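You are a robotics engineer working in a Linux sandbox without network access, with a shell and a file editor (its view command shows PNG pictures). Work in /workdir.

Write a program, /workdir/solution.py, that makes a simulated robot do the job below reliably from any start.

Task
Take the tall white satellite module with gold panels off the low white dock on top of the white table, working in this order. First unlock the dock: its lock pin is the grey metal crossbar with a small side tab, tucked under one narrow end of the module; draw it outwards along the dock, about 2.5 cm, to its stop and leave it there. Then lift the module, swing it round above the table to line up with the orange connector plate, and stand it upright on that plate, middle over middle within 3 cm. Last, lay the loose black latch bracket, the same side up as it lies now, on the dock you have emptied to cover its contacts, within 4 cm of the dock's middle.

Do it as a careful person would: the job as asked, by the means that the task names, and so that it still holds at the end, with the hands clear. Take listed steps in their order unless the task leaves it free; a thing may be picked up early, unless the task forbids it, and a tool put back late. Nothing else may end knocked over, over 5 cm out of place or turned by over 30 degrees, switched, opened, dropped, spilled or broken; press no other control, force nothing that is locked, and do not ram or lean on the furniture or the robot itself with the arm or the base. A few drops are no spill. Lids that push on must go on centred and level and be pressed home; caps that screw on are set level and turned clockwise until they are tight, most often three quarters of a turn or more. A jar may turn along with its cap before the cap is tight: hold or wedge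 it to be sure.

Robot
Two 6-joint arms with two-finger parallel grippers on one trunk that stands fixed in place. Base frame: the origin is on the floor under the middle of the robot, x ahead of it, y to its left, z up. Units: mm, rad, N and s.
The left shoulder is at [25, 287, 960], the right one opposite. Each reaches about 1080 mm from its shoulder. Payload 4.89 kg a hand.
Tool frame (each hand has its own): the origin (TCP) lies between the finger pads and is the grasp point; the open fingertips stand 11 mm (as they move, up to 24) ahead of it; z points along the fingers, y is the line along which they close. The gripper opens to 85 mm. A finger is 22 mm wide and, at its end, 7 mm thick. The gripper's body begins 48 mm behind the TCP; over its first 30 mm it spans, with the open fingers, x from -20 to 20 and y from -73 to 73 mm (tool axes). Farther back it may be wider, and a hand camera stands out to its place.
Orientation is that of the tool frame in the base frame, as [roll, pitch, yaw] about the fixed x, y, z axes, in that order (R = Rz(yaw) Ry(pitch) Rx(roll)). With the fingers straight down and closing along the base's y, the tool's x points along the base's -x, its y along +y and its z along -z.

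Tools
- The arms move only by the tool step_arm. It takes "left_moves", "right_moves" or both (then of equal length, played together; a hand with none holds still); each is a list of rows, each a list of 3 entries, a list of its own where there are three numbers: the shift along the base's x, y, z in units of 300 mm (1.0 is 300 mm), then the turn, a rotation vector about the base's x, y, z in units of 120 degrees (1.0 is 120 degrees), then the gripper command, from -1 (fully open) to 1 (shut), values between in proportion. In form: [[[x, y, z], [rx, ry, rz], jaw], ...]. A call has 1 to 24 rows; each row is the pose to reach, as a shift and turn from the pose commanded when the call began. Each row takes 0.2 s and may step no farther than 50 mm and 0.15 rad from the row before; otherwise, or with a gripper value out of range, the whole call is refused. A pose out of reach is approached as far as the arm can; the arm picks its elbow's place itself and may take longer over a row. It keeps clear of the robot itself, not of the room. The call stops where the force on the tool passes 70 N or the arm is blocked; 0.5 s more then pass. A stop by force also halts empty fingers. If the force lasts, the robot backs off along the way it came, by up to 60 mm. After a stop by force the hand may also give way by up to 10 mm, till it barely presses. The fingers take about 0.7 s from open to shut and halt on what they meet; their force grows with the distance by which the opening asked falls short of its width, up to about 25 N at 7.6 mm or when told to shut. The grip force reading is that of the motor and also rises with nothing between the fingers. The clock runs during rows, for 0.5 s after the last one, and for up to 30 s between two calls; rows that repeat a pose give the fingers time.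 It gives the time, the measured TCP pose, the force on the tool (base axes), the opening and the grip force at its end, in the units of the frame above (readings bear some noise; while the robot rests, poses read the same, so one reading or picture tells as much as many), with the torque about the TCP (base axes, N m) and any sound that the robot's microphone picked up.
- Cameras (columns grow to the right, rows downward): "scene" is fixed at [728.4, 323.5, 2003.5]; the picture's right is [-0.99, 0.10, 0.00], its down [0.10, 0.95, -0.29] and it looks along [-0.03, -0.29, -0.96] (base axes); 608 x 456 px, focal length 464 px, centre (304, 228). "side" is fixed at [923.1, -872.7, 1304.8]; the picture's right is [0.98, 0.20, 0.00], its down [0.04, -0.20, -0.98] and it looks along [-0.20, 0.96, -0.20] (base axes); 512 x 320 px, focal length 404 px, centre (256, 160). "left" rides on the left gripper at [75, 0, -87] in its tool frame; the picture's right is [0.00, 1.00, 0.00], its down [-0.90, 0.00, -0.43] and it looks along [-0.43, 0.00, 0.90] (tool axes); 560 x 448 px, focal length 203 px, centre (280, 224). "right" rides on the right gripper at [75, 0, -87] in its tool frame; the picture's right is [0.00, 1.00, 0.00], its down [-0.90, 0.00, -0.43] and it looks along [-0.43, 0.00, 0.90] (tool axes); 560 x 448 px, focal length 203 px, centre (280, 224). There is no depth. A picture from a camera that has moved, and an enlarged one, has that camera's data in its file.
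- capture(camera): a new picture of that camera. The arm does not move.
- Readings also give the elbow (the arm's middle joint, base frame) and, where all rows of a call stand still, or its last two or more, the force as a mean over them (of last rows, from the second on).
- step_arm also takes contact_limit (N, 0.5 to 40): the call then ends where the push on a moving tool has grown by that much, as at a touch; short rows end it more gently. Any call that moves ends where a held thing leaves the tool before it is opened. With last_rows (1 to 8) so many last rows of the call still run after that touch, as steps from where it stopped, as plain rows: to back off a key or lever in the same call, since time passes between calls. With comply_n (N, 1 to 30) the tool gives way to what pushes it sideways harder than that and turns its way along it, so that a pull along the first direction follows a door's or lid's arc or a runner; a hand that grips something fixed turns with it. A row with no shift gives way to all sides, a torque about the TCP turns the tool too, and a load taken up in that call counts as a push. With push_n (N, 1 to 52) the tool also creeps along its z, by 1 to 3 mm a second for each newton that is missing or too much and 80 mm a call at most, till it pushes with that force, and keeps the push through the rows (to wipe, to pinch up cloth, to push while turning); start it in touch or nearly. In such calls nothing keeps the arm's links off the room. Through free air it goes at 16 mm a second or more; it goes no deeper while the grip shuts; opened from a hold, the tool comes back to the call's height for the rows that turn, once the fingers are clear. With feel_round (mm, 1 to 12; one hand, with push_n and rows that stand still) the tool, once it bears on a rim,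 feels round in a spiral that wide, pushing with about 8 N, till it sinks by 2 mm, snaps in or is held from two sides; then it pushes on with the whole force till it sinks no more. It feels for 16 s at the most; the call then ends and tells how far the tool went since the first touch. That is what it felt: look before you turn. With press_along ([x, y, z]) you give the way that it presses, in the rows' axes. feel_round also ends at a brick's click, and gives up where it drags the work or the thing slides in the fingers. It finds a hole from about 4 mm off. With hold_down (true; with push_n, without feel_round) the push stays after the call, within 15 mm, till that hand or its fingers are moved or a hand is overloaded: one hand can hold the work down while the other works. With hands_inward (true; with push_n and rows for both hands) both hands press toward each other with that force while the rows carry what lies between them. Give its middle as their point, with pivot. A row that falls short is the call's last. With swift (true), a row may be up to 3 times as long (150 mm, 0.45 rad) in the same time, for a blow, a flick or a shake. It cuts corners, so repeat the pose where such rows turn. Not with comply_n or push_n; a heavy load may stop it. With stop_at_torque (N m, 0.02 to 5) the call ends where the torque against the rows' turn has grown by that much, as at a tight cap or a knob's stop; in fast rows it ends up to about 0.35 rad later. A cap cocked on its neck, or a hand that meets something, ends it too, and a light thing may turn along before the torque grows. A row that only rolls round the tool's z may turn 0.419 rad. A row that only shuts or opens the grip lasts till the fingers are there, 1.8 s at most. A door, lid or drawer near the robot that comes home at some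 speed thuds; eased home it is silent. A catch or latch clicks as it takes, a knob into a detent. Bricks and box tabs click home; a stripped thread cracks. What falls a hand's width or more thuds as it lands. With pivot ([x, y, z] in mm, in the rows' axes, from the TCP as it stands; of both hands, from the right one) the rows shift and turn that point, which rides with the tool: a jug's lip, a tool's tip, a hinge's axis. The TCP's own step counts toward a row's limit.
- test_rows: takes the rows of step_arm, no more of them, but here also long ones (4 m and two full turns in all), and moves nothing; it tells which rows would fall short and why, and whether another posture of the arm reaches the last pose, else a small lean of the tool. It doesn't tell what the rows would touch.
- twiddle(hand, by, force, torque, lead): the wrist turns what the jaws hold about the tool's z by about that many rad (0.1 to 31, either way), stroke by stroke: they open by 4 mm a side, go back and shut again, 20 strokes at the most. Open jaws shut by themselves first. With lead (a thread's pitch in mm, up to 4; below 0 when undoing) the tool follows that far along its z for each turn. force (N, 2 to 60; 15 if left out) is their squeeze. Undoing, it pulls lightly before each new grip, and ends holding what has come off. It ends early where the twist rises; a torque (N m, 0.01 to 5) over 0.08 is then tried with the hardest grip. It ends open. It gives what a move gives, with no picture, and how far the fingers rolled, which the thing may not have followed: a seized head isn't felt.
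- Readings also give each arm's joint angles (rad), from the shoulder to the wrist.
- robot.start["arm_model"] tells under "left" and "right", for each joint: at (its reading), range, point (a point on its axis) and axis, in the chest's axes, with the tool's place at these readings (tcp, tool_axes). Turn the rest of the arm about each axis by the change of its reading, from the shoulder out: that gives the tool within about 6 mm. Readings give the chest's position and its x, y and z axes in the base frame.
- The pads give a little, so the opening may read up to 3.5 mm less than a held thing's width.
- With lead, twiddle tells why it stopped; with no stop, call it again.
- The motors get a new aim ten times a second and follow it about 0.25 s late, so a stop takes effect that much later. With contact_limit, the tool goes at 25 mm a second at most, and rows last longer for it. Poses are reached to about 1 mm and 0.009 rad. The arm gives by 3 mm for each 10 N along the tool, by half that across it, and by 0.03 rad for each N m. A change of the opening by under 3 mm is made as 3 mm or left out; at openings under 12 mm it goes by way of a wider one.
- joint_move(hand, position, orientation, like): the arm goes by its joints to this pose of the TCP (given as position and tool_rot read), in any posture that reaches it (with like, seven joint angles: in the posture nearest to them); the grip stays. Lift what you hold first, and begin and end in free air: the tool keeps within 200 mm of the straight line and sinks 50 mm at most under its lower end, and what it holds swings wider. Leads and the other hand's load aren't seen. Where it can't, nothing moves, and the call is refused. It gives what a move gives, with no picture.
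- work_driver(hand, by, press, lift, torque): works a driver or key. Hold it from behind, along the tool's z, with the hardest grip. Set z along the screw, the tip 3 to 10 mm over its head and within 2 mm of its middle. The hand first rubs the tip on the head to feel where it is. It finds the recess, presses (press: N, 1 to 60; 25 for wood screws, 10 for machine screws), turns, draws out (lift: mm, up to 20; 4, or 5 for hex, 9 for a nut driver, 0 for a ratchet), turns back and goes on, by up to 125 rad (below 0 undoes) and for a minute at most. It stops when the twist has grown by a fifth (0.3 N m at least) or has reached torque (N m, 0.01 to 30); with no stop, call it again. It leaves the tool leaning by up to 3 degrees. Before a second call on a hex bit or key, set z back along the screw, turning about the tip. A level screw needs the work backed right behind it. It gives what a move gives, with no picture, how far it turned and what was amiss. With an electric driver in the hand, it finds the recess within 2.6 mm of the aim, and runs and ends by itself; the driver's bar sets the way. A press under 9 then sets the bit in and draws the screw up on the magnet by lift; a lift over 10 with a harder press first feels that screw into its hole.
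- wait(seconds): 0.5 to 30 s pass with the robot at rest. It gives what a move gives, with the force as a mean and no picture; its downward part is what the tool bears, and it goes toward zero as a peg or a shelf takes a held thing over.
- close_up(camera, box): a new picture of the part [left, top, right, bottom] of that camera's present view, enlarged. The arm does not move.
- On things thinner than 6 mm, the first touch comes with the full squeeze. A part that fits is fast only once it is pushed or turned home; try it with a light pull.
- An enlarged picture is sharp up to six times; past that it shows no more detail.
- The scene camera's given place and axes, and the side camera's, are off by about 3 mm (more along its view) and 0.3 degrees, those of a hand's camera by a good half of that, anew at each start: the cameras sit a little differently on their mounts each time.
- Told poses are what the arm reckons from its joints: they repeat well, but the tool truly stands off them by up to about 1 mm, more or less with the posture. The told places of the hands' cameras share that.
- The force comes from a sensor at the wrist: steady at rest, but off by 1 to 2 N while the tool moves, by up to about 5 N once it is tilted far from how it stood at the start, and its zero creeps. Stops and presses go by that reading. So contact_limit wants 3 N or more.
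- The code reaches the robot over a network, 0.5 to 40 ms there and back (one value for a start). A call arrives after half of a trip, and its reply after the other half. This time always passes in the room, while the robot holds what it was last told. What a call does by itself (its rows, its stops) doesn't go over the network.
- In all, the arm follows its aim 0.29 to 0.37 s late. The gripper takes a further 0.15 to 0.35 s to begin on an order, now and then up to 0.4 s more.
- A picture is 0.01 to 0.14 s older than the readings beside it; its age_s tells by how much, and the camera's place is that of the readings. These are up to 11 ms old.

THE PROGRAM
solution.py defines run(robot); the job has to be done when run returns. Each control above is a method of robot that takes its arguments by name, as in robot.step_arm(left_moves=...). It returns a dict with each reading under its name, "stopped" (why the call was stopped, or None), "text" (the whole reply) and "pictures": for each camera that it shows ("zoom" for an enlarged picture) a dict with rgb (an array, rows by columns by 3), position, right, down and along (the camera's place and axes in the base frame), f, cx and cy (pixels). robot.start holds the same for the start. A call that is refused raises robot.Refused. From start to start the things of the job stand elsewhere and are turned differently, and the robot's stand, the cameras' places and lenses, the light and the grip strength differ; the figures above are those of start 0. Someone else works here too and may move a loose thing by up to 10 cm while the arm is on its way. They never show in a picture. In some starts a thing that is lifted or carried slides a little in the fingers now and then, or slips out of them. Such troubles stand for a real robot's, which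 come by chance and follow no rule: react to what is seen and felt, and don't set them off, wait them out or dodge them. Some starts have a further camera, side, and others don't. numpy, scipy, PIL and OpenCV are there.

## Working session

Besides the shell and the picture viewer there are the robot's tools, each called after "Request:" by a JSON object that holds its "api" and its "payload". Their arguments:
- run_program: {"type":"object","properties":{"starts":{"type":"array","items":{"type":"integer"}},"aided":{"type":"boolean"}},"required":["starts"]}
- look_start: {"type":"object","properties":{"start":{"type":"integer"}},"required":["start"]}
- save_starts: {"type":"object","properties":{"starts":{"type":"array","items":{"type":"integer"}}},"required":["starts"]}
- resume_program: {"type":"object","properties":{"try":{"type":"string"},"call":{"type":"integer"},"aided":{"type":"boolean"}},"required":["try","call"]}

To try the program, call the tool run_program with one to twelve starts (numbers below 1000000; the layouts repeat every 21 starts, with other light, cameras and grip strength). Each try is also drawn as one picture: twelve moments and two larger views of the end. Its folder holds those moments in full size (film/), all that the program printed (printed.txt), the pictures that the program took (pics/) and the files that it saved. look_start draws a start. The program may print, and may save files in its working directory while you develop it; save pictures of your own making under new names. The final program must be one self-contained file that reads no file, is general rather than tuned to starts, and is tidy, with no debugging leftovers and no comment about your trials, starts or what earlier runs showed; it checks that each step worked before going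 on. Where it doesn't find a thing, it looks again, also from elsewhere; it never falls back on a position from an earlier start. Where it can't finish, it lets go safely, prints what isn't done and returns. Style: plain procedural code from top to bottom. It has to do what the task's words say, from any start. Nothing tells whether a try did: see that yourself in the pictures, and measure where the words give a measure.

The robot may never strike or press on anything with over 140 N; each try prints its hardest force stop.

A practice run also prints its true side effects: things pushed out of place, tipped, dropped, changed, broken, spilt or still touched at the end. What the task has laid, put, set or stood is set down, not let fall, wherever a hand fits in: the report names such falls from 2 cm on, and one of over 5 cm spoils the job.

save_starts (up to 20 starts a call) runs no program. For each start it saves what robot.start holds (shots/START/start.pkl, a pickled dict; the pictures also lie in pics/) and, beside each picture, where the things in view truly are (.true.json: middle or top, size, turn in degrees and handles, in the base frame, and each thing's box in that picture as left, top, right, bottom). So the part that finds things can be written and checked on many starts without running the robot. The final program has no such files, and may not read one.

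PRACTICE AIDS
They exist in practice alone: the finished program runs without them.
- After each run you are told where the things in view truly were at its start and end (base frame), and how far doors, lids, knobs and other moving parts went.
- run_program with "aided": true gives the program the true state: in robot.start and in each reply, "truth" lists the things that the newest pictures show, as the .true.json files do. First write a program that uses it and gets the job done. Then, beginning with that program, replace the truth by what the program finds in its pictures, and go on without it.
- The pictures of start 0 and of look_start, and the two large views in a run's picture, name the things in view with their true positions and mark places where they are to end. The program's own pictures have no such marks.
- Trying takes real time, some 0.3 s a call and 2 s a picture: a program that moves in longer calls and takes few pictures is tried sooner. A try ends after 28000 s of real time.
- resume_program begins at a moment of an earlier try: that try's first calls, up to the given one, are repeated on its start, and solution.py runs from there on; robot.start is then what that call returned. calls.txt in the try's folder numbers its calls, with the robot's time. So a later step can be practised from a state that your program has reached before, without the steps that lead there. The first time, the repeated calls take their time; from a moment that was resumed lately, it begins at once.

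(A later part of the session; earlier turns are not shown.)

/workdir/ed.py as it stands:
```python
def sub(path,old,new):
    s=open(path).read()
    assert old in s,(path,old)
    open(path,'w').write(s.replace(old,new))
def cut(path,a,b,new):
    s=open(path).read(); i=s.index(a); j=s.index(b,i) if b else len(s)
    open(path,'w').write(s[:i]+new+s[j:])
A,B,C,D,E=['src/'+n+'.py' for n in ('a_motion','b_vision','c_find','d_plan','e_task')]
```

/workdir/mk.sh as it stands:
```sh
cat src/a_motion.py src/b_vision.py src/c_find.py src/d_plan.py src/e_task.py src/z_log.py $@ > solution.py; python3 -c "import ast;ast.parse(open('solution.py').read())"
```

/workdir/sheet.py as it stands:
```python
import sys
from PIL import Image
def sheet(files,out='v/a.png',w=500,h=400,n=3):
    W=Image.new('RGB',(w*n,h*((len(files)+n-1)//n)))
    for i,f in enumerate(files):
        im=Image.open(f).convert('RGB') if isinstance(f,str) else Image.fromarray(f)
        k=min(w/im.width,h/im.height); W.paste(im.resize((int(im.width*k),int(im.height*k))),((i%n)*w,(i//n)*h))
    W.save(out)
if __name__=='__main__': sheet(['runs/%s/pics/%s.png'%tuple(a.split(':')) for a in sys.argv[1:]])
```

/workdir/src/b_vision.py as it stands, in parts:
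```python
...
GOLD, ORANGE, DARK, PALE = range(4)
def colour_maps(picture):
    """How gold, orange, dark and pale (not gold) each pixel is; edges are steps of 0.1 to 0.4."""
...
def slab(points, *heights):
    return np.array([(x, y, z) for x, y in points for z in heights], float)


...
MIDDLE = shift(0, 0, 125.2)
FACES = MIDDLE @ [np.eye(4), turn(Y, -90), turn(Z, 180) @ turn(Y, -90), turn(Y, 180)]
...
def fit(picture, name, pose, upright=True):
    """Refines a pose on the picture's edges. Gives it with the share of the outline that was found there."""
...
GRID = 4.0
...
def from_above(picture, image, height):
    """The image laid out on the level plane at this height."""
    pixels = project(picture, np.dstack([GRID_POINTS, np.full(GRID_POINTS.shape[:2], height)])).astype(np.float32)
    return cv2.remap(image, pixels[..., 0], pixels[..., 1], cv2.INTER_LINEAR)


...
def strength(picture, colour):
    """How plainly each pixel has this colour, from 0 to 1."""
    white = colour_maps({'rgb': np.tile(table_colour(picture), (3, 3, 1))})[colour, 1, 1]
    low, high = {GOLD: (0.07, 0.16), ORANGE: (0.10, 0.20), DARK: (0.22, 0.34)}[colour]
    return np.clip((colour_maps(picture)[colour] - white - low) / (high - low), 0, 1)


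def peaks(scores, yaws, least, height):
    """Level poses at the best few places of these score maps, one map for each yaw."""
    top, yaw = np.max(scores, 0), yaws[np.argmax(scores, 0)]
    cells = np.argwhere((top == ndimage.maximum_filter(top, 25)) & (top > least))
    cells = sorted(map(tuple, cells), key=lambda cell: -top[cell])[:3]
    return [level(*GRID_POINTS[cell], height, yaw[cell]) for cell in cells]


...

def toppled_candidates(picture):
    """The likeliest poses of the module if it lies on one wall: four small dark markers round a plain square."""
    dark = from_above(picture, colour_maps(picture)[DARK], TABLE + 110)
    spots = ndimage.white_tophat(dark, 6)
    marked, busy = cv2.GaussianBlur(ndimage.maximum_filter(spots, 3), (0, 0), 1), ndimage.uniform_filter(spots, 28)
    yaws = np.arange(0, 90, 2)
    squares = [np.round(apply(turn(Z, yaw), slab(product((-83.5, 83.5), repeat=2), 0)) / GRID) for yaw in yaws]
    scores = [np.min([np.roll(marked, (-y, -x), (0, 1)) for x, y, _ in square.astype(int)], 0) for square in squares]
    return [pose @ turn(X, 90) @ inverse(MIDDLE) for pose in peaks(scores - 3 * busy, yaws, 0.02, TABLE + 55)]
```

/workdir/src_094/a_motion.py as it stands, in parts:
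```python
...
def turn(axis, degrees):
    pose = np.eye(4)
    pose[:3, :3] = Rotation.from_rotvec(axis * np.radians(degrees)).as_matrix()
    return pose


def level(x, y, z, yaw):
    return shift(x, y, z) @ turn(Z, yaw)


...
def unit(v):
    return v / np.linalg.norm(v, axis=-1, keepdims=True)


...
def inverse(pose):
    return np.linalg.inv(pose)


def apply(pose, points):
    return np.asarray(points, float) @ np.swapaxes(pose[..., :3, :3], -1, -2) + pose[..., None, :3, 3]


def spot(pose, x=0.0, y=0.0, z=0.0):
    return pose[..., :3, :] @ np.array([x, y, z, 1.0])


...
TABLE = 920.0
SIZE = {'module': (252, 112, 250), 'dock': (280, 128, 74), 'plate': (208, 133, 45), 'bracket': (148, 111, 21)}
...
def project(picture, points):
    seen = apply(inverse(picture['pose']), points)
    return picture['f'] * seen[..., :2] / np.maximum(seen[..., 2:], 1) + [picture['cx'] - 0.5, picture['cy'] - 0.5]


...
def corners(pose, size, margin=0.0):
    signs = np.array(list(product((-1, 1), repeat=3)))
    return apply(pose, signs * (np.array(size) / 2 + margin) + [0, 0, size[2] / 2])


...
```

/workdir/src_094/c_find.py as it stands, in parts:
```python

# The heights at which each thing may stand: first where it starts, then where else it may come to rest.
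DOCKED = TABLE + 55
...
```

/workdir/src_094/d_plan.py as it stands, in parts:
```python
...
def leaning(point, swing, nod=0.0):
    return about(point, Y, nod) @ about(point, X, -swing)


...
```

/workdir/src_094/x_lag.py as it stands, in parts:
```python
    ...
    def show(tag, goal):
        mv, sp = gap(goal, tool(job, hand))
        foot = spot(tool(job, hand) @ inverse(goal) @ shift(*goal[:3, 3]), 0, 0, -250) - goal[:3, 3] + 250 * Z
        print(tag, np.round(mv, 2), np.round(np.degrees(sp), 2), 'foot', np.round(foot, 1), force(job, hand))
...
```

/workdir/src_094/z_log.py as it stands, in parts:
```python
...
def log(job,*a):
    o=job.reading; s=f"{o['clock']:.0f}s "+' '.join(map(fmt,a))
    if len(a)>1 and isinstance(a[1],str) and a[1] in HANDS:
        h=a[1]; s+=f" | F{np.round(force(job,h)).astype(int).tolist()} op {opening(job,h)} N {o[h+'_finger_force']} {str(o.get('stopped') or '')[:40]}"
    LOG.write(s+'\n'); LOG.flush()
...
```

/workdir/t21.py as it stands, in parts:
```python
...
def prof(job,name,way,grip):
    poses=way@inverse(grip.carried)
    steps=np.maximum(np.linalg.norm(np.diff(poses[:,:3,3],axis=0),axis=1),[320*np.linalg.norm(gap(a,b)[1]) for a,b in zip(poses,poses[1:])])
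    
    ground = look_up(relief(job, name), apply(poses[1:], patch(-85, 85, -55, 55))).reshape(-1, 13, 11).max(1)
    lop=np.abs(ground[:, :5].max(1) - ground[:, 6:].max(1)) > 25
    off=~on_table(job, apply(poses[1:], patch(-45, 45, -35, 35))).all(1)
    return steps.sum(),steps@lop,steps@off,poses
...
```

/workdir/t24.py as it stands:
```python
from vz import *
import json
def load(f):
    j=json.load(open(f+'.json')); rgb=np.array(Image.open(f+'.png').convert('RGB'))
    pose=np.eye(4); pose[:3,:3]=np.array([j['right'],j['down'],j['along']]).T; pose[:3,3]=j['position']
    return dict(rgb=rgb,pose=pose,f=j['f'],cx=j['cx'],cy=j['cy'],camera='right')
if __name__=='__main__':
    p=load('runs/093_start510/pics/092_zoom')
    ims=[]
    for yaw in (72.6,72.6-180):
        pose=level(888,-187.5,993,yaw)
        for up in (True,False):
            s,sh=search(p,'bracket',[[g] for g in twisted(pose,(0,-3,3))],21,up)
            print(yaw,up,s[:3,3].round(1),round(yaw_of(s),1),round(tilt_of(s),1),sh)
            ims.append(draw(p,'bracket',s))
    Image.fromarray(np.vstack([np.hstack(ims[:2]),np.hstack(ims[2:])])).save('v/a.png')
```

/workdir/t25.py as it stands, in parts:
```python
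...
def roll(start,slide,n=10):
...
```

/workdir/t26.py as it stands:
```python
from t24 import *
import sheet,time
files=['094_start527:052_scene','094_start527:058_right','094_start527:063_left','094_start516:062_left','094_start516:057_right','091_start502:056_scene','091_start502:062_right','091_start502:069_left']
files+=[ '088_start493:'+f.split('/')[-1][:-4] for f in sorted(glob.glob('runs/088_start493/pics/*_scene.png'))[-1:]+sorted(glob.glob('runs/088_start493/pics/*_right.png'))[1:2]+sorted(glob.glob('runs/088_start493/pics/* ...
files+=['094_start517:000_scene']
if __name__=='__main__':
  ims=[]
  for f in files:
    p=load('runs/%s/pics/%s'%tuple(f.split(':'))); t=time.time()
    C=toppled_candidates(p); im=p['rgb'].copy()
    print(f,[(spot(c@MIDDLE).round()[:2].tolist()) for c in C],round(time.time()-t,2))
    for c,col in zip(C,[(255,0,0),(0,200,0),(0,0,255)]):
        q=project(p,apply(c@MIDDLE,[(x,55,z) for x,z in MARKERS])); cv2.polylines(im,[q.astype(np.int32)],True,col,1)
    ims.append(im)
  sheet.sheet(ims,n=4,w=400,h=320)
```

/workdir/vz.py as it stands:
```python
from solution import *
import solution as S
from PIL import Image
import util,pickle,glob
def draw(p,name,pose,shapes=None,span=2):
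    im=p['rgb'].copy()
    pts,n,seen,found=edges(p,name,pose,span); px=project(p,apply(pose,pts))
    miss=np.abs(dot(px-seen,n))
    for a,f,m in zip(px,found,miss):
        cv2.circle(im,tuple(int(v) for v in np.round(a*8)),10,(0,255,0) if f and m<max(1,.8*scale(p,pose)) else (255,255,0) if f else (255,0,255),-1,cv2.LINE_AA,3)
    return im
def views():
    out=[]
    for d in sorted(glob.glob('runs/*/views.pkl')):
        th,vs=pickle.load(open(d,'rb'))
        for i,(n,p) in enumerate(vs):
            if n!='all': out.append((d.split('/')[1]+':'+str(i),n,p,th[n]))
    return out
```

View /workdir/v/a.png

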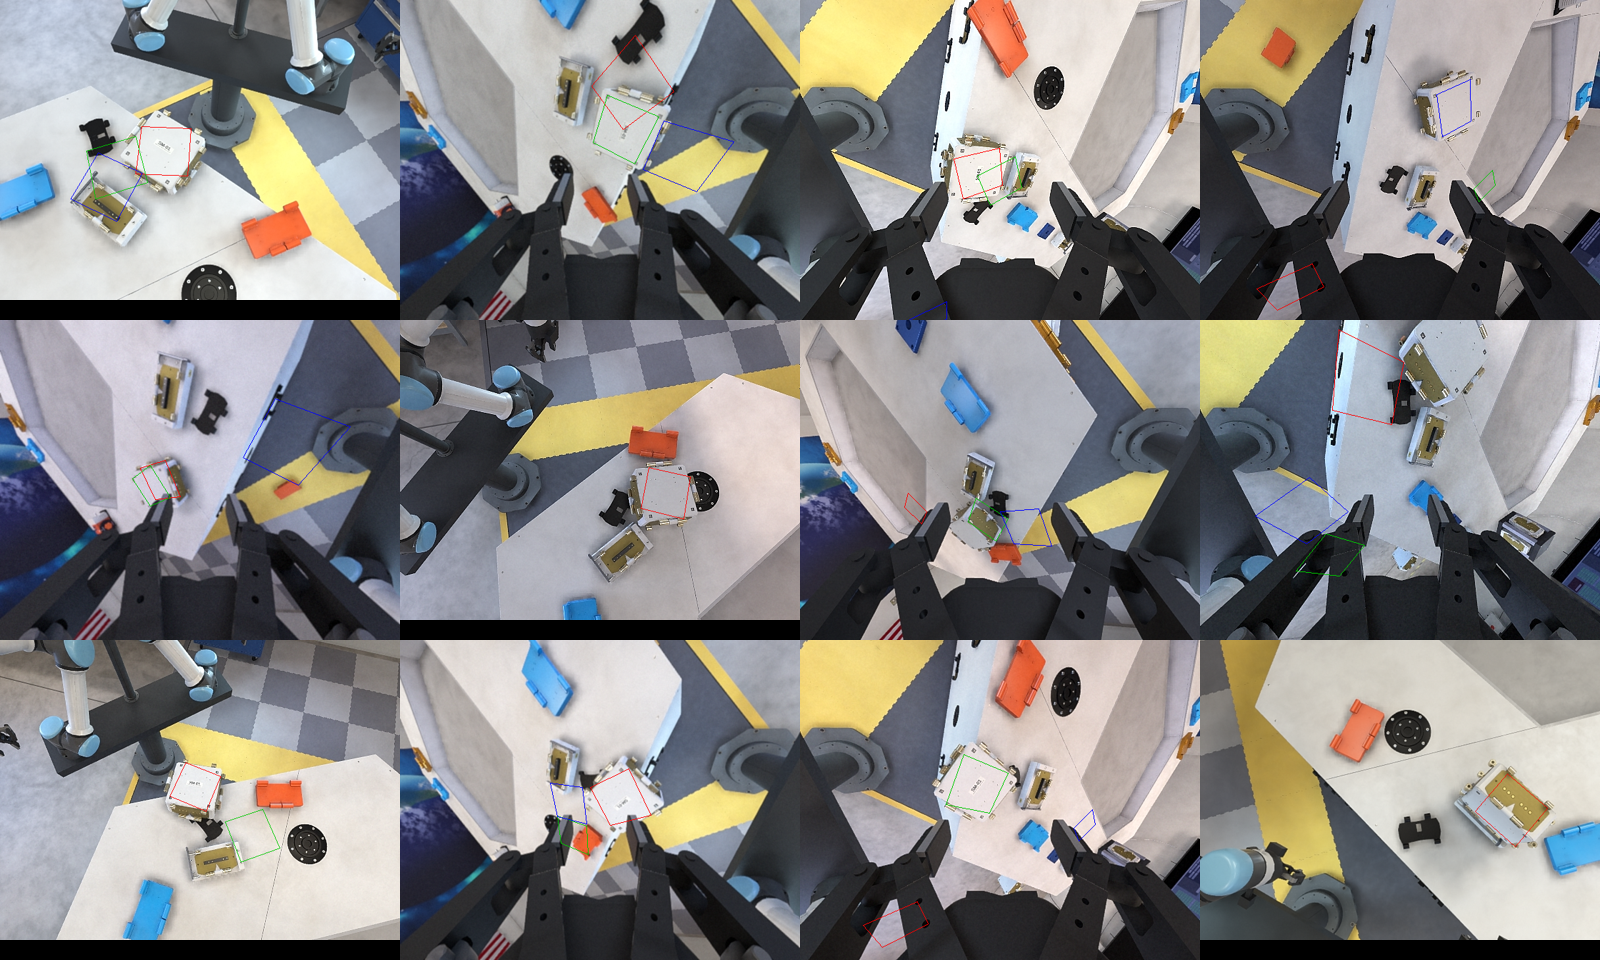

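```bash
cd /workdir; cat > /tmp/e.py <<'E'
import sys; sys.path.insert(0,'/workdir')
from ed import *
cut(B,'def toppled_candidates','# The heights at which','''def toppled_candidates(picture):
    """The likeliest poses of the module if it lies on one wall: four small dark markers on a white square."""
    dark = from_above(picture, colour_maps(picture)[DARK], TABLE + 110)
    ring = np.round(np.hypot(*np.mgrid[-3:4, -3:4])) == 3
    spots = np.clip(dark - ndimage.maximum_filter(dark, footprint=ring), 0, 0.04)
    spots = cv2.GaussianBlur(ndimage.maximum_filter(spots, 5), (0, 0), 1.5) / 0.16
    shade = ndimage.uniform_filter(from_above(picture, strength(picture, DARK), TABLE + 110), 32)
    yaws = np.arange(0, 90, 2)
    squares = [np.round(apply(turn(Z, yaw), slab(product((-83.5, 83.5), repeat=2), 0)) / GRID) for yaw in yaws]
    scores = [sum(np.roll(spots, (-y, -x), (0, 1)) for x, y, _ in square.astype(int)) - shade for square in squares]
    return [pose @ turn(X, 90) @ inverse(MIDDLE) for pose in peaks(scores, yaws, 0.4, TABLE + 55)]


''')
E
python3 /tmp/e.py; sh mk.sh; python3 t26.py
```

```text
094_start527:052_scene [[654.0, -70.0], [754.0, -198.0], [822.0, -202.0]] 0.18
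094_start527:058_right [[634.0, -206.0], [646.0, -82.0], [462.0, -26.0]] 0.1
094_start527:063_left [[650.0, -78.0], [738.0, -142.0], [326.0, -850.0]] 0.09
094_start516:062_left [[274.0, -482.0], [1346.0, -362.0], [978.0, 134.0]] 0.09
094_start516:057_right [[930.0, 86.0], [994.0, 130.0], [470.0, -122.0]] 0.09
091_start502:056_scene [[902.0, 378.0]] 0.09
091_start502:062_right [[1338.0, 378.0], [794.0, 258.0], [610.0, 226.0]] 0.09
091_start502:069_left [[634.0, 262.0], [442.0, -298.0], [410.0, -82.0]] 0.09
088_start493:076_scene [[650.0, 26.0], [942.0, 126.0]] 0.09
088_start493:063_right [[650.0, 22.0], [870.0, 258.0], [878.0, 86.0]] 0.09
088_start493:069_left [[290.0, -482.0], [646.0, 26.0], [1346.0, -358.0]] 0.09
094_start517:000_scene [[842.0, -514.0]] 0.09Traceback (most recent call last):
  File "/tmp/e.py", line 3, in <module>
    cut(B,'def toppled_candidates','# The heights at which','''def toppled_candidates(picture):
    ~~~^^^^^^^^^^^^^^^^^^^^^^^^^^^^^^^^^^^^^^^^^^^^^^^^^^^^^^^^^^^^^^^^^^^^^^^^^^^^^^^^^^^^^^^^
        """The likeliest poses of the module if it lies on one wall: four small dark markers on a white square."""
        ^^^^^^^^^^^^^^^^^^^^^^^^^^^^^^^^^^^^^^^^^^^^^^^^^^^^^^^^^^^^^^^^^^^^^^^^^^^^^^^^^^^^^^^^^^^^^^^^^^^^^^^^^^
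    ...<10 lines>...
    
    
    ''')
    ^^^^
  File "/workdir/ed.py", line 6, in cut
    s=open(path).read(); i=s.index(a); j=s.index(b,i) if b else len(s)
                                         ~~~~~~~^^^^^
ValueError: substring not found
```

View /workdir/v/a.png

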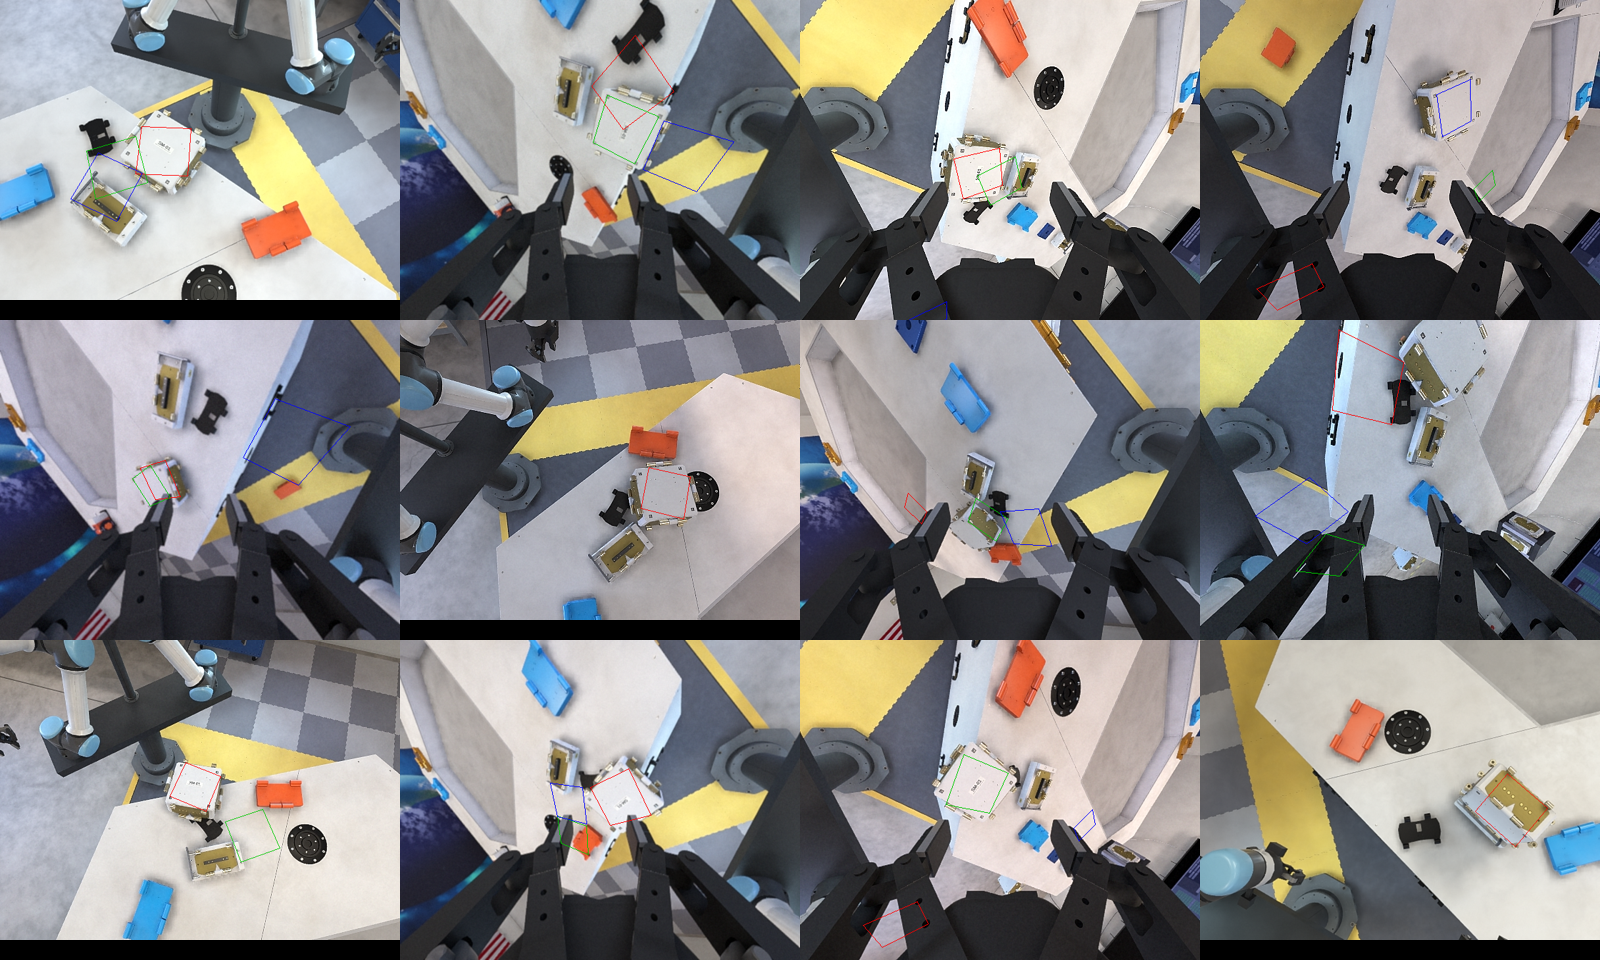

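```bash
cd /workdir; sed -i "s/'# The heights at which'/None/" /tmp/e.py; python3 /tmp/e.py && python3 - <<'E'
s=open('/workdir/src/b_vision.py').read().rstrip('\n')+'\n'; open('/workdir/src/b_vision.py','w').write(s)
E
sh mk.sh; python3 t26.py
```

```text
094_start527:052_scene [[646.0, -78.0], [806.0, -130.0], [694.0, 78.0]] 0.19
094_start527:058_right [[642.0, -82.0], [694.0, 74.0], [514.0, -86.0]] 0.1
094_start527:063_left [[646.0, -78.0], [466.0, 130.0], [578.0, -90.0]] 0.1
094_start516:062_left [[978.0, 138.0], [466.0, 82.0], [626.0, 34.0]] 0.1
094_start516:057_right [[510.0, -82.0], [414.0, -306.0], [430.0, -138.0]] 0.1
091_start502:056_scene [[898.0, 378.0], [778.0, 470.0], [822.0, 354.0]] 0.1
091_start502:062_right [[846.0, 250.0], [882.0, 326.0], [930.0, 198.0]] 0.1
091_start502:069_left [[950.0, 330.0], [874.0, 282.0], [910.0, 390.0]] 0.09
088_start493:076_scene [[642.0, 22.0], [742.0, 58.0], [662.0, -94.0]] 0.1
088_start493:063_right [[646.0, 26.0], [450.0, -78.0], [722.0, 158.0]] 0.1
088_start493:069_left [[646.0, 30.0], [718.0, 278.0], [586.0, 234.0]] 0.1
094_start517:000_scene [[846.0, -514.0], [722.0, -406.0], [934.0, -502.0]] 0.1
```

View /workdir/v/a.png

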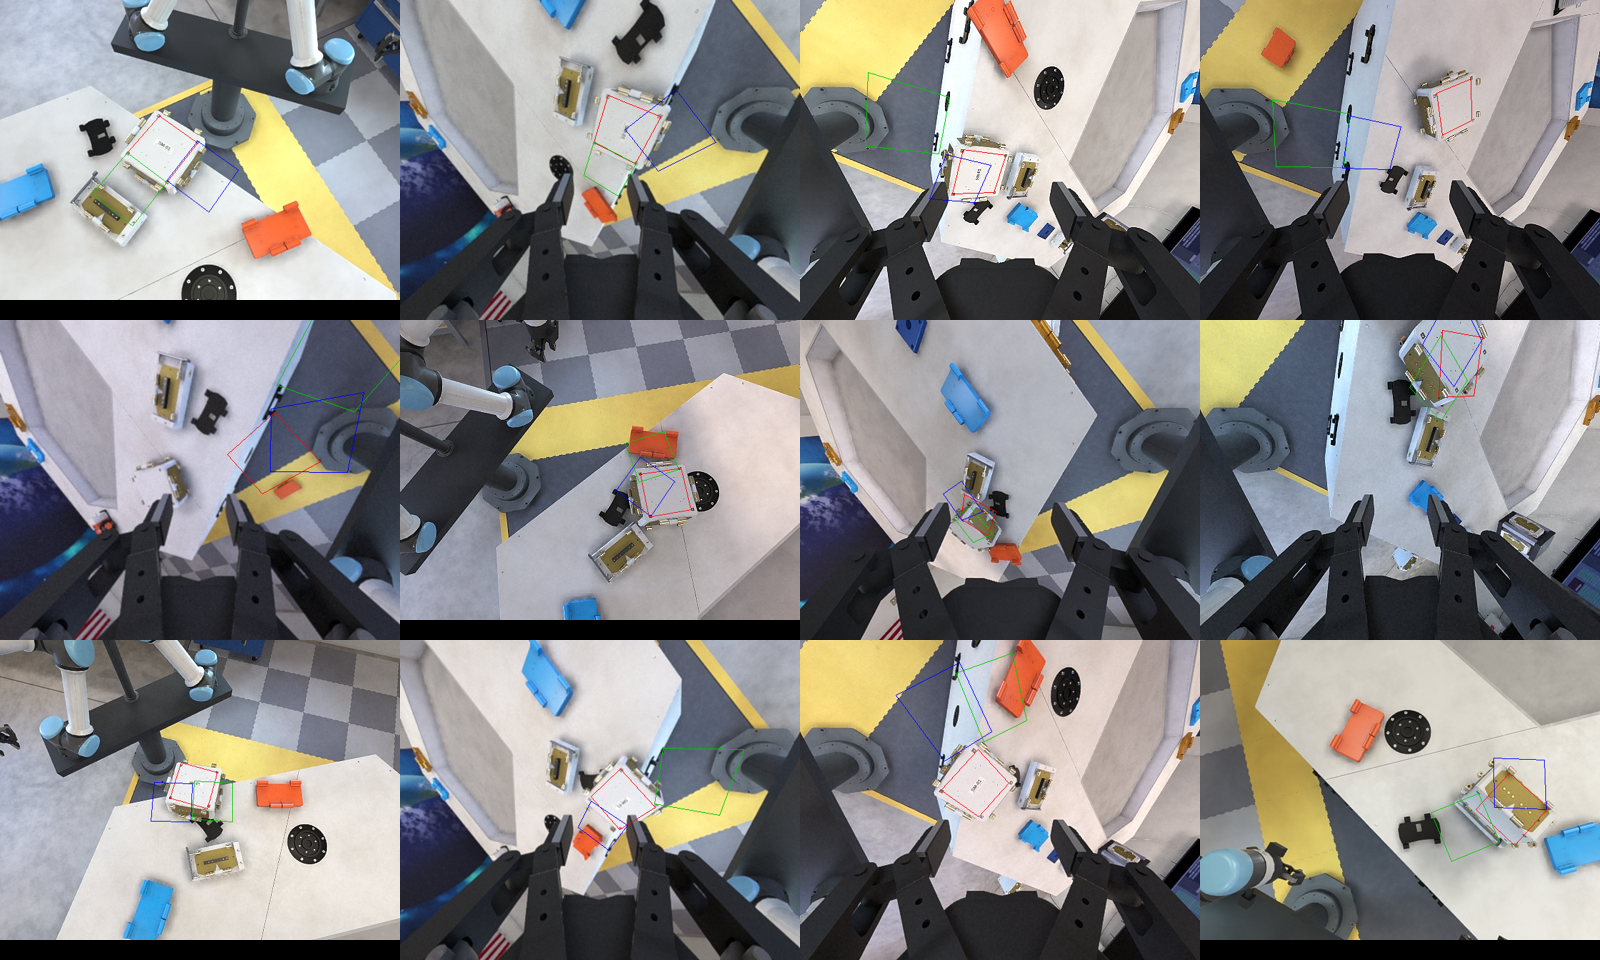

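```bash
cd /workdir; cat > /tmp/e.py <<'E'
import sys; sys.path.insert(0,'/workdir')
from ed import *
cut(B,'def toppled_candidates',None,'''def toppled_candidates(picture):
    """The likeliest pose of the module if it lies on one wall: four small dark markers on a white square."""
    dark = from_above(picture, colour_maps(picture)[DARK], TABLE + 110)
    ring = np.round(np.hypot(*np.mgrid[-3:4, -3:4])) == 3
    spots = np.clip(dark - ndimage.maximum_filter(dark, footprint=ring), 0, 0.04)
    spots = cv2.GaussianBlur(ndimage.maximum_filter(spots, 5), (0, 0), 1.5) / 0.16
    shade = ndimage.uniform_filter(from_above(picture, strength(picture, DARK), TABLE + 110), 32)
    yaws = np.arange(0, 90, 2)
    squares = [np.round(apply(turn(Z, yaw), slab(product((-83.5, 83.5), repeat=2), 0)) / GRID) for yaw in yaws]
    scores = [sum(np.roll(spots, (-y, -x), (0, 1)) for x, y, _ in square.astype(int)) - shade for square in squares]
    return [pose @ turn(X, 90) @ inverse(MIDDLE) for pose in peaks(scores, yaws, 0.4, TABLE + 55)[:1]]


def hinge_match(picture, gold, pose):
    """How well the hinges round the module's near wall agree with the picture. Both kinds are of brass,
    but a long bar has a white sleeve in its middle."""
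    score = 0
    for face in pose @ FACES:
        if spot(inverse(face) @ picture['pose'])[1] < 0:
            y, pieces = -45.5, [(-50, -20, 1), (-13, 13, -2), (20, 50, 1)]
        else:
            y, pieces = 45.5, [(-75, -57, 1), (57, 75, 1)]
        for begin, end, weight in pieces:
            pixels = project(picture, apply(face, slab(product(range(begin, end + 1, 2), [y]), 109, 113, 117, 121)))
            score += weight * np.sum(ndimage.map_coordinates(gold, pixels.T[::-1], order=1, cval=0.3) - 0.3)
    return score


def way_up(picture, pose):
    """Of the eight poses in which the module's box fills the same place, the one that its hinges show."""
    gold = strength(picture, GOLD)
    turns = [turn(Z, flip) @ turn(Y, quarter) for flip in (0, 180) for quarter in (0, 90, 180, 270)]
    return max(pose @ MIDDLE @ turns @ inverse(MIDDLE), key=lambda turned: hinge_match(picture, gold, turned))
''')
E
python3 /tmp/e.py; sh mk.sh; cat > t27.py <<'E'
from t24 import *
import re,os
num=r'(-?[\d.]+)'
P=re.compile(r'inspect module \w+ \['+' '.join([num]*3)+' yaw '+num+' sw '+num+' nod '+num+r'\] '+num)
TURNS=[turn(Z, flip) @ turn(Y, quarter) for flip in (0, 180) for quarter in (0, 90, 180, 270)]
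def cases(d,lo=0.8,hi=2):
    try: L=open(d+'/log.txt').read()
    except: return
    poses=[np.array(m,float) for m in P.findall(L) if lo<float(m[6])<hi]
    for f in sorted(glob.glob(d+'/pics/*_zoom.json')):
        j=json.load(open(f))
        if j['position'][2]>1900: continue
        p=None
        for q in poses:
            pose=level(*q[:4])@leaning(np.zeros(3),q[4],q[5])
            v=spot(pose,0,0,125)-j['position']; dist=np.linalg.norm(v)
            if np.linalg.norm(np.cross(unit(v),j['along']))>0.03: continue
            p=p or load(f[:-5])
            s,sh=fit(p,'module',pose,False)
            if lo<sh: yield f[:-5],p,s,sh; break
def scores(p,pose):
    g=strength(p,GOLD); return np.array([hinge_match(p,g,pose@MIDDLE@t@inverse(MIDDLE)) for t in TURNS])
def one(d):
    out=[]
    for f,p,s,sh in cases(d):
        sc=scores(p,s); e=unit(spot(inverse(s)@p['pose'])-[0,0,125])
        out.append((sc[0]-sc[1:].max(),f,sc.round(),e.round(2),s))
    return out
if __name__=='__main__':
    from multiprocessing import Pool
    R=sorted(sum(Pool().map(one,sorted(glob.glob('runs/08[3-9]_start*')+glob.glob('runs/09[0-3]_start*'))),[]),key=lambda r:r[0])
    pickle.dump(R,open('/tmp/R.pkl','wb'))
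    print(len(R),np.percentile([r[0] for r in R],[0,1,5,10,25,50,75]).round())
    for r in R[:14]: print(round(r[0]),*r[1:4])
E
time OMP_NUM_THREADS=1 python3 t27.py
```

```text
Traceback (most recent call last):
  File "/workdir/t27.py", line 33, in <module>
    print(len(R),np.percentile([r[0] for r in R],[0,1,5,10,25,50,75]).round())
                 ~~~~~~~~~~~~~^^^^^^^^^^^^^^^^^^^^^^^^^^^^^^^^^^^^^^^
IndexError: index -1 is out of bounds for axis 0 with size 0

real	0m1.162s
user	0m1.195s
sys	0m0.130s
```

```bash
cd /workdir; python3 - <<'E'
s=open('t27.py').read()
s=s.replace("""            if np.linalg.norm(np.cross(unit(v),j['along']))>0.03: continue
""","""            zz=v@j['along']; u=np.array([v@j['right'],v@j['down']])/max(zz,1)*j['f']+[j['cx'],j['cy']]
            if np.abs(u-[280,224]).max()>70 or not 130<j['f']*250/dist<400: continue
""")
open('t27.py','w').write(s)
E
time OMP_NUM_THREADS=1 python3 t27.py
```

```text
301 [-45. -31. -15.  -9.   2.  26.  49.]
-45 runs/092_start479/pics/067_zoom [-17. -19.  28. -29. -66. -18. -20.  -9.] [-0.61 -0.71  0.36]
-42 runs/093_start511/pics/089_zoom [  4. -10. -15.  45.  15.  10.  -4. -45.] [ 0.01 -0.85  0.53]
-32 runs/086_start466/pics/071_zoom [ 13.  -7.   5.  45.  21.  33.  13. -19.] [-0.   -0.85  0.53]
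-31 runs/092_start479/pics/073_zoom [ 16.   9.  47. -14. -50. -12. -19.  12.] [-0.61 -0.7   0.37]
-27 runs/093_start510/pics/055_zoom [ 18.  -6.  44.  23. -36.  14.  -9. -14.] [-0.71 -0.6   0.36]
-24 runs/092_start500/pics/057_zoom [ 70.  22.  95.  35. -30.  43.  -6.  29.] [-0.59 -0.75  0.3 ]
-24 runs/093_start510/pics/058_zoom [ 26.  -2.  50.  31. -30.  22.  -6. -10.] [-0.71 -0.6   0.37]
-24 runs/086_start459/pics/066_zoom [-13. -42. -46. -27.  11.   7. -22.  -8.] [0.17 0.85 0.51]
-17 runs/090_start493/pics/138_zoom [ 39.  18.   9.  57.  28.  20.  -2. -19.] [ 0.02 -0.85  0.53]
-17 runs/089_start493/pics/108_zoom [-13. -12. -12.   4. -36. -36. -35. -52.] [ 0.72 -0.6   0.35]
-17 runs/086_start459/pics/070_zoom [-30. -50. -49. -50. -15. -14. -33. -13.] [0.16 0.91 0.37]
-17 runs/092_start493/pics/107_zoom [-13. -12. -12.   4. -36. -36. -35. -51.] [ 0.72 -0.6   0.35]
-16 runs/093_start511/pics/066_zoom [-23. -33. -31.  -7. -41. -39. -49. -65.] [ 0.17 -0.92  0.37]
-15 runs/083_start190/pics/492_zoom [34. 24. 49. 38. -3. 23. 13.  9.] [-0.75 -0.55  0.36]
real	0m17.700s
user	0m31.307s
sys	0m0.752s
```

```bash
cd /workdir; cat > t28.py <<'E'
from t27 import *
import sheet,sys
R=pickle.load(open('/tmp/R.pkl','rb')); ims=[]
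for k in map(int,sys.argv[1:]):
    r=R[k]; p=load(r[1]); g=strength(p,GOLD)
    c=project(p,corners(r[4],SIZE['module'],5)); x0,y0=np.maximum(c.min(0),0).astype(int); x1,y1=c.max(0).astype(int)
    ims+=[p['rgb'][y0:y1,x0:x1].copy(),np.dstack([(g*255).astype(np.uint8)]*3)[y0:y1,x0:x1].copy()]
sheet.sheet(ims,n=4,w=380,h=330)
E
python3 t28.py 0 1 4 5 7 9
```

```text
(no output)
```

View /workdir/v/a.png

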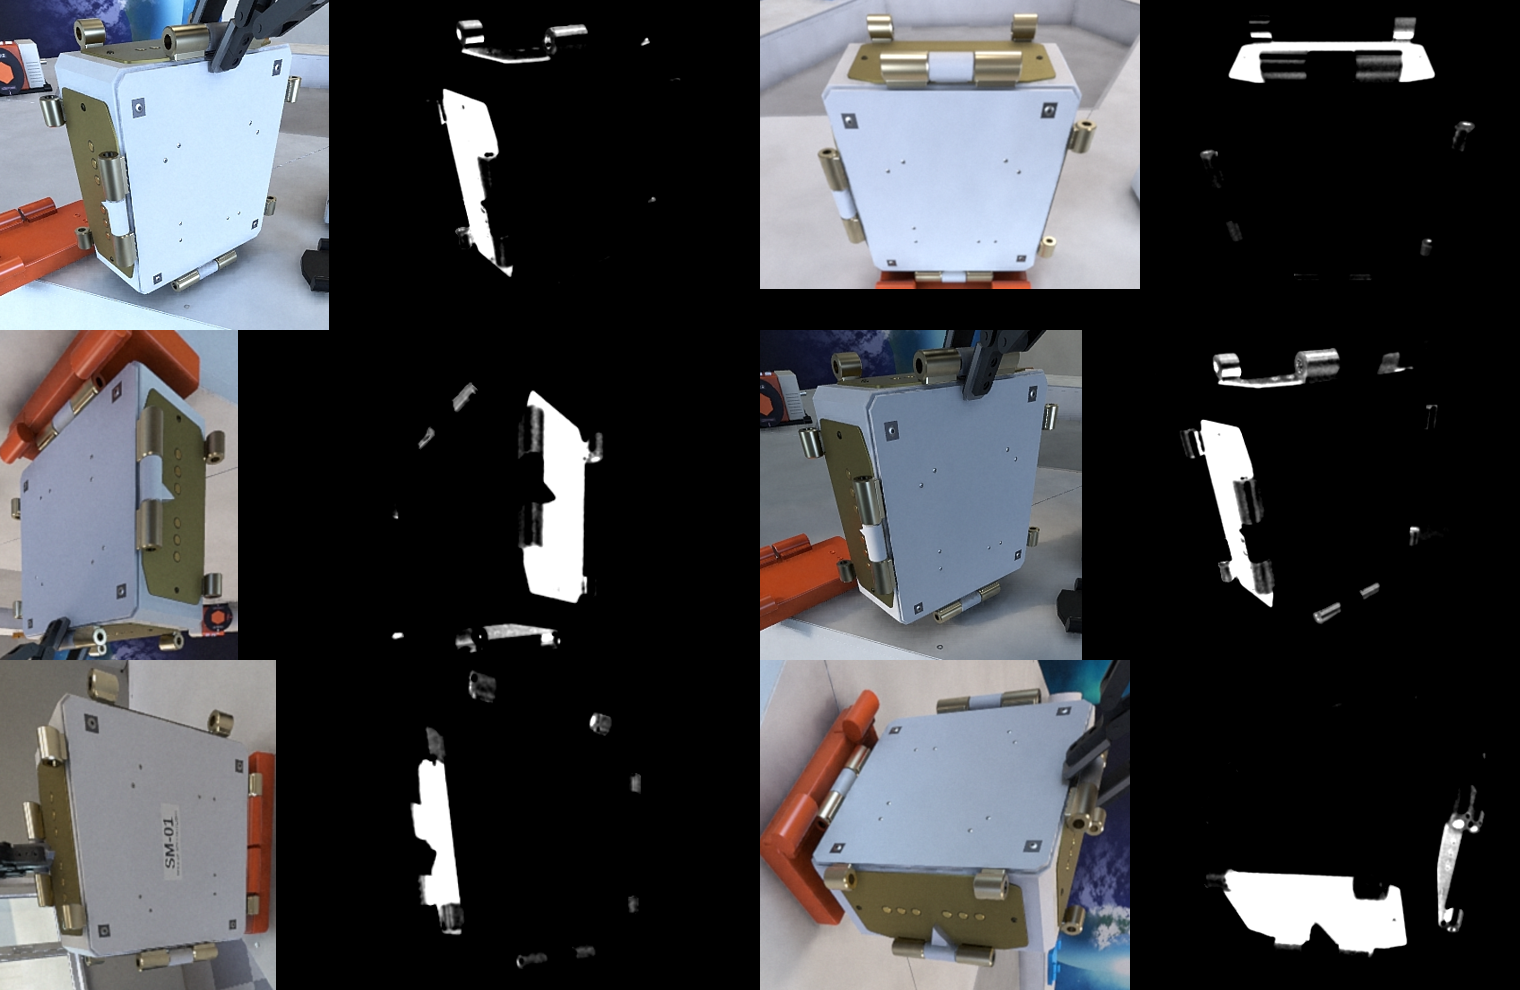

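```bash
cd /workdir; cat > /tmp/e.py <<'E'
import sys; sys.path.insert(0,'/workdir')
from ed import *
cut(B,'def hinge_match',None,'''def hinge_match(picture, pose):
    """How well the hinges round the module's near wall agree with the picture. A long bar shows by the
    white sleeve in its middle, short barrels by standing out from what is on both sides of them."""
    score = 0
    for face in pose @ FACES:
        side = np.sign(spot(inverse(face) @ picture['pose'])[1])
        line = np.array(list(product((1, -1), (8, 26, 45, 62, 70, 87), (-3, 0, 3), range(110, 123, 3))))
        points = np.column_stack([line[:, 0] * (line[:, 1] + line[:, 2]), np.full(len(line), 45.5 * side), line[:, 3]])
        blue = ndimage.map_coordinates(picture['rgb'][..., 2], project(picture, apply(face, points)).T[::-1], order=1)
        sleeve, brass, inner, near, far, outer = np.log(blue.reshape(2, 6, -1).mean(-1) + 10).T
        bar, barrels = np.min(sleeve - brass), np.minimum(np.abs(near - inner), np.abs(far - outer)).mean()
        score += side * (np.clip(barrels, 0, 0.4) - np.clip(bar, 0, 0.4))
    return score


def way_up(picture, pose):
    """Of the eight poses in which the module's box fills the same place, the one that its hinges show."""
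    turns = [turn(Z, flip) @ turn(Y, quarter) for flip in (0, 180) for quarter in (0, 90, 180, 270)]
    return max(pose @ MIDDLE @ turns @ inverse(MIDDLE), key=lambda turned: hinge_match(picture, turned))
''')
E
python3 /tmp/e.py; sh mk.sh; sed -i 's/g=strength(p,GOLD); return np.array(\[hinge_match(p,g,/return 100*np.array([hinge_match(p,/' t27.py; OMP_NUM_THREADS=1 python3 t27.py
```

```text
301 [-106.  -92.  -61.  -47.   -4.   37.   86.]
-106 runs/086_start466/pics/136_zoom [  13.    9. -119.  -13.  119.   -9.  -13.   13.] [ 0.15 -0.84  0.52]
-100 runs/093_start519/pics/107_zoom [  26.   26. -126.  -34.  126.  -26.  -26.   34.] [-0.02 -0.93  0.36]
-93 runs/093_start510/pics/068_zoom [  27.  -11. -120.   -1.  120.   11.  -27.    1.] [ 0.   -0.85  0.53]
-92 runs/093_start519/pics/137_zoom [  32.   24. -124.  -28.  124.  -24.  -32.   28.] [ 0.01 -0.93  0.36]
-91 runs/086_start459/pics/078_zoom [ -1.  -1. -90. -70.  90.   1.   1.  70.] [-0.01 -0.93  0.37]
-91 runs/086_start459/pics/109_zoom [ -2. -23. -88. -50.  88.  23.   2.  50.] [ 0.   -0.93  0.37]
-87 runs/093_start506/pics/130_zoom [  18.   25. -105.    5.  105.  -25.  -18.   -5.] [-0.16 -0.92  0.37]
-80 runs/092_start500/pics/098_zoom [ 16.  10. -96.  35.  96. -10. -16. -35.] [-0.16 -0.84  0.52]
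-75 runs/086_start466/pics/103_zoom [  28.    3. -103.   25.  103.   -3.  -28.  -25.] [ 0.01 -0.94  0.35]
-72 runs/092_start493/pics/107_zoom [ 12.  34. -83. -14.  83. -34. -12.  14.] [ 0.72 -0.6   0.35]
-69 runs/086_start458/pics/061_zoom [ 11.  -7. -80. -59.  80.   7. -11.  59.] [-0.32 -0.88  0.36]
-67 runs/090_start456/pics/137_zoom [  39.   23. -106.  -38.  106.  -23.  -39.   38.] [-0.   -0.93  0.36]
-63 runs/083_start190/pics/384_zoom [ -6.   3. -57. -55.  57.  -3.   6.  55.] [-0.7  -0.6   0.38]
-62 runs/092_start500/pics/068_zoom [ 35.  16. -97.   1.  97. -16. -35.  -1.] [-0.01 -0.93  0.38]
```

```bash
cd /workdir; cat > t29.py <<'E'
from t27 import *
import sheet,sys
R=pickle.load(open('/tmp/R.pkl','rb')); ims=[]
for k in map(int,sys.argv[1:]):
    r=R[k]; p=load(r[1]); im=p['rgb'].copy()
    for face in r[4]@FACES:
        side = np.sign(spot(inverse(face) @ p['pose'])[1])
        xs=np.arange(-96,97,8); prof=[]
        for x in xs:
            q=project(p,apply(face,[(x,45.5*side,z) for z in range(110,123,3)]))
            prof.append(ndimage.map_coordinates(p['rgb'][...,2],q.T[::-1],order=1).mean())
            cv2.line(im,tuple(q[0].astype(int)),tuple(q[-1].astype(int)),(255,0,0))
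        print(side,np.round(prof).astype(int))
    ims.append(im)
sheet.sheet(ims,n=2,w=700,h=560)
E
python3 t29.py 0 1
```

```text
-1.0 [118 129 153 121  79  74 134 134 142 146 196 195 193 192 119 157 154 163
 161  51  52  48  59 181 190]
-1.0 [103 138 146 147 147 118 103  91  88 109 152 154 154 153 100  94  87  90
 100 106 105  92 117 119 118]
1.0 [126 156 106 113 132  50 170 183 186 185 186 185 185 186 184 185 183 182
 186 109 115 123 184 180 186]
-1.0 [ 23  17  12   6   6   9 137 143 147 149 106 152 156 150 144 146 146 152
 124  25  15  16  18  21  37]
-1.0 [129 132 144 128 107 109 134 136 134 131 112 124 123 125 112 108 102  96
  88  76 110 131 145 135 133]
-1.0 [177 179 181 185 185 156  70  72  74  78 123 126 124 119  70  68  70  72
  90 144 143 143 138 152 171]
1.0 [183 186 111  67  66  49 181 180 178 179 184 172  83 167 180 167 169  33
 128  79  81  84 150 166 110]
-1.0 [126  31  27  22  15  12 122 120 124 130 123 142 143 138 117 142 151 148
 138  12  12  16  18  34  92]
```

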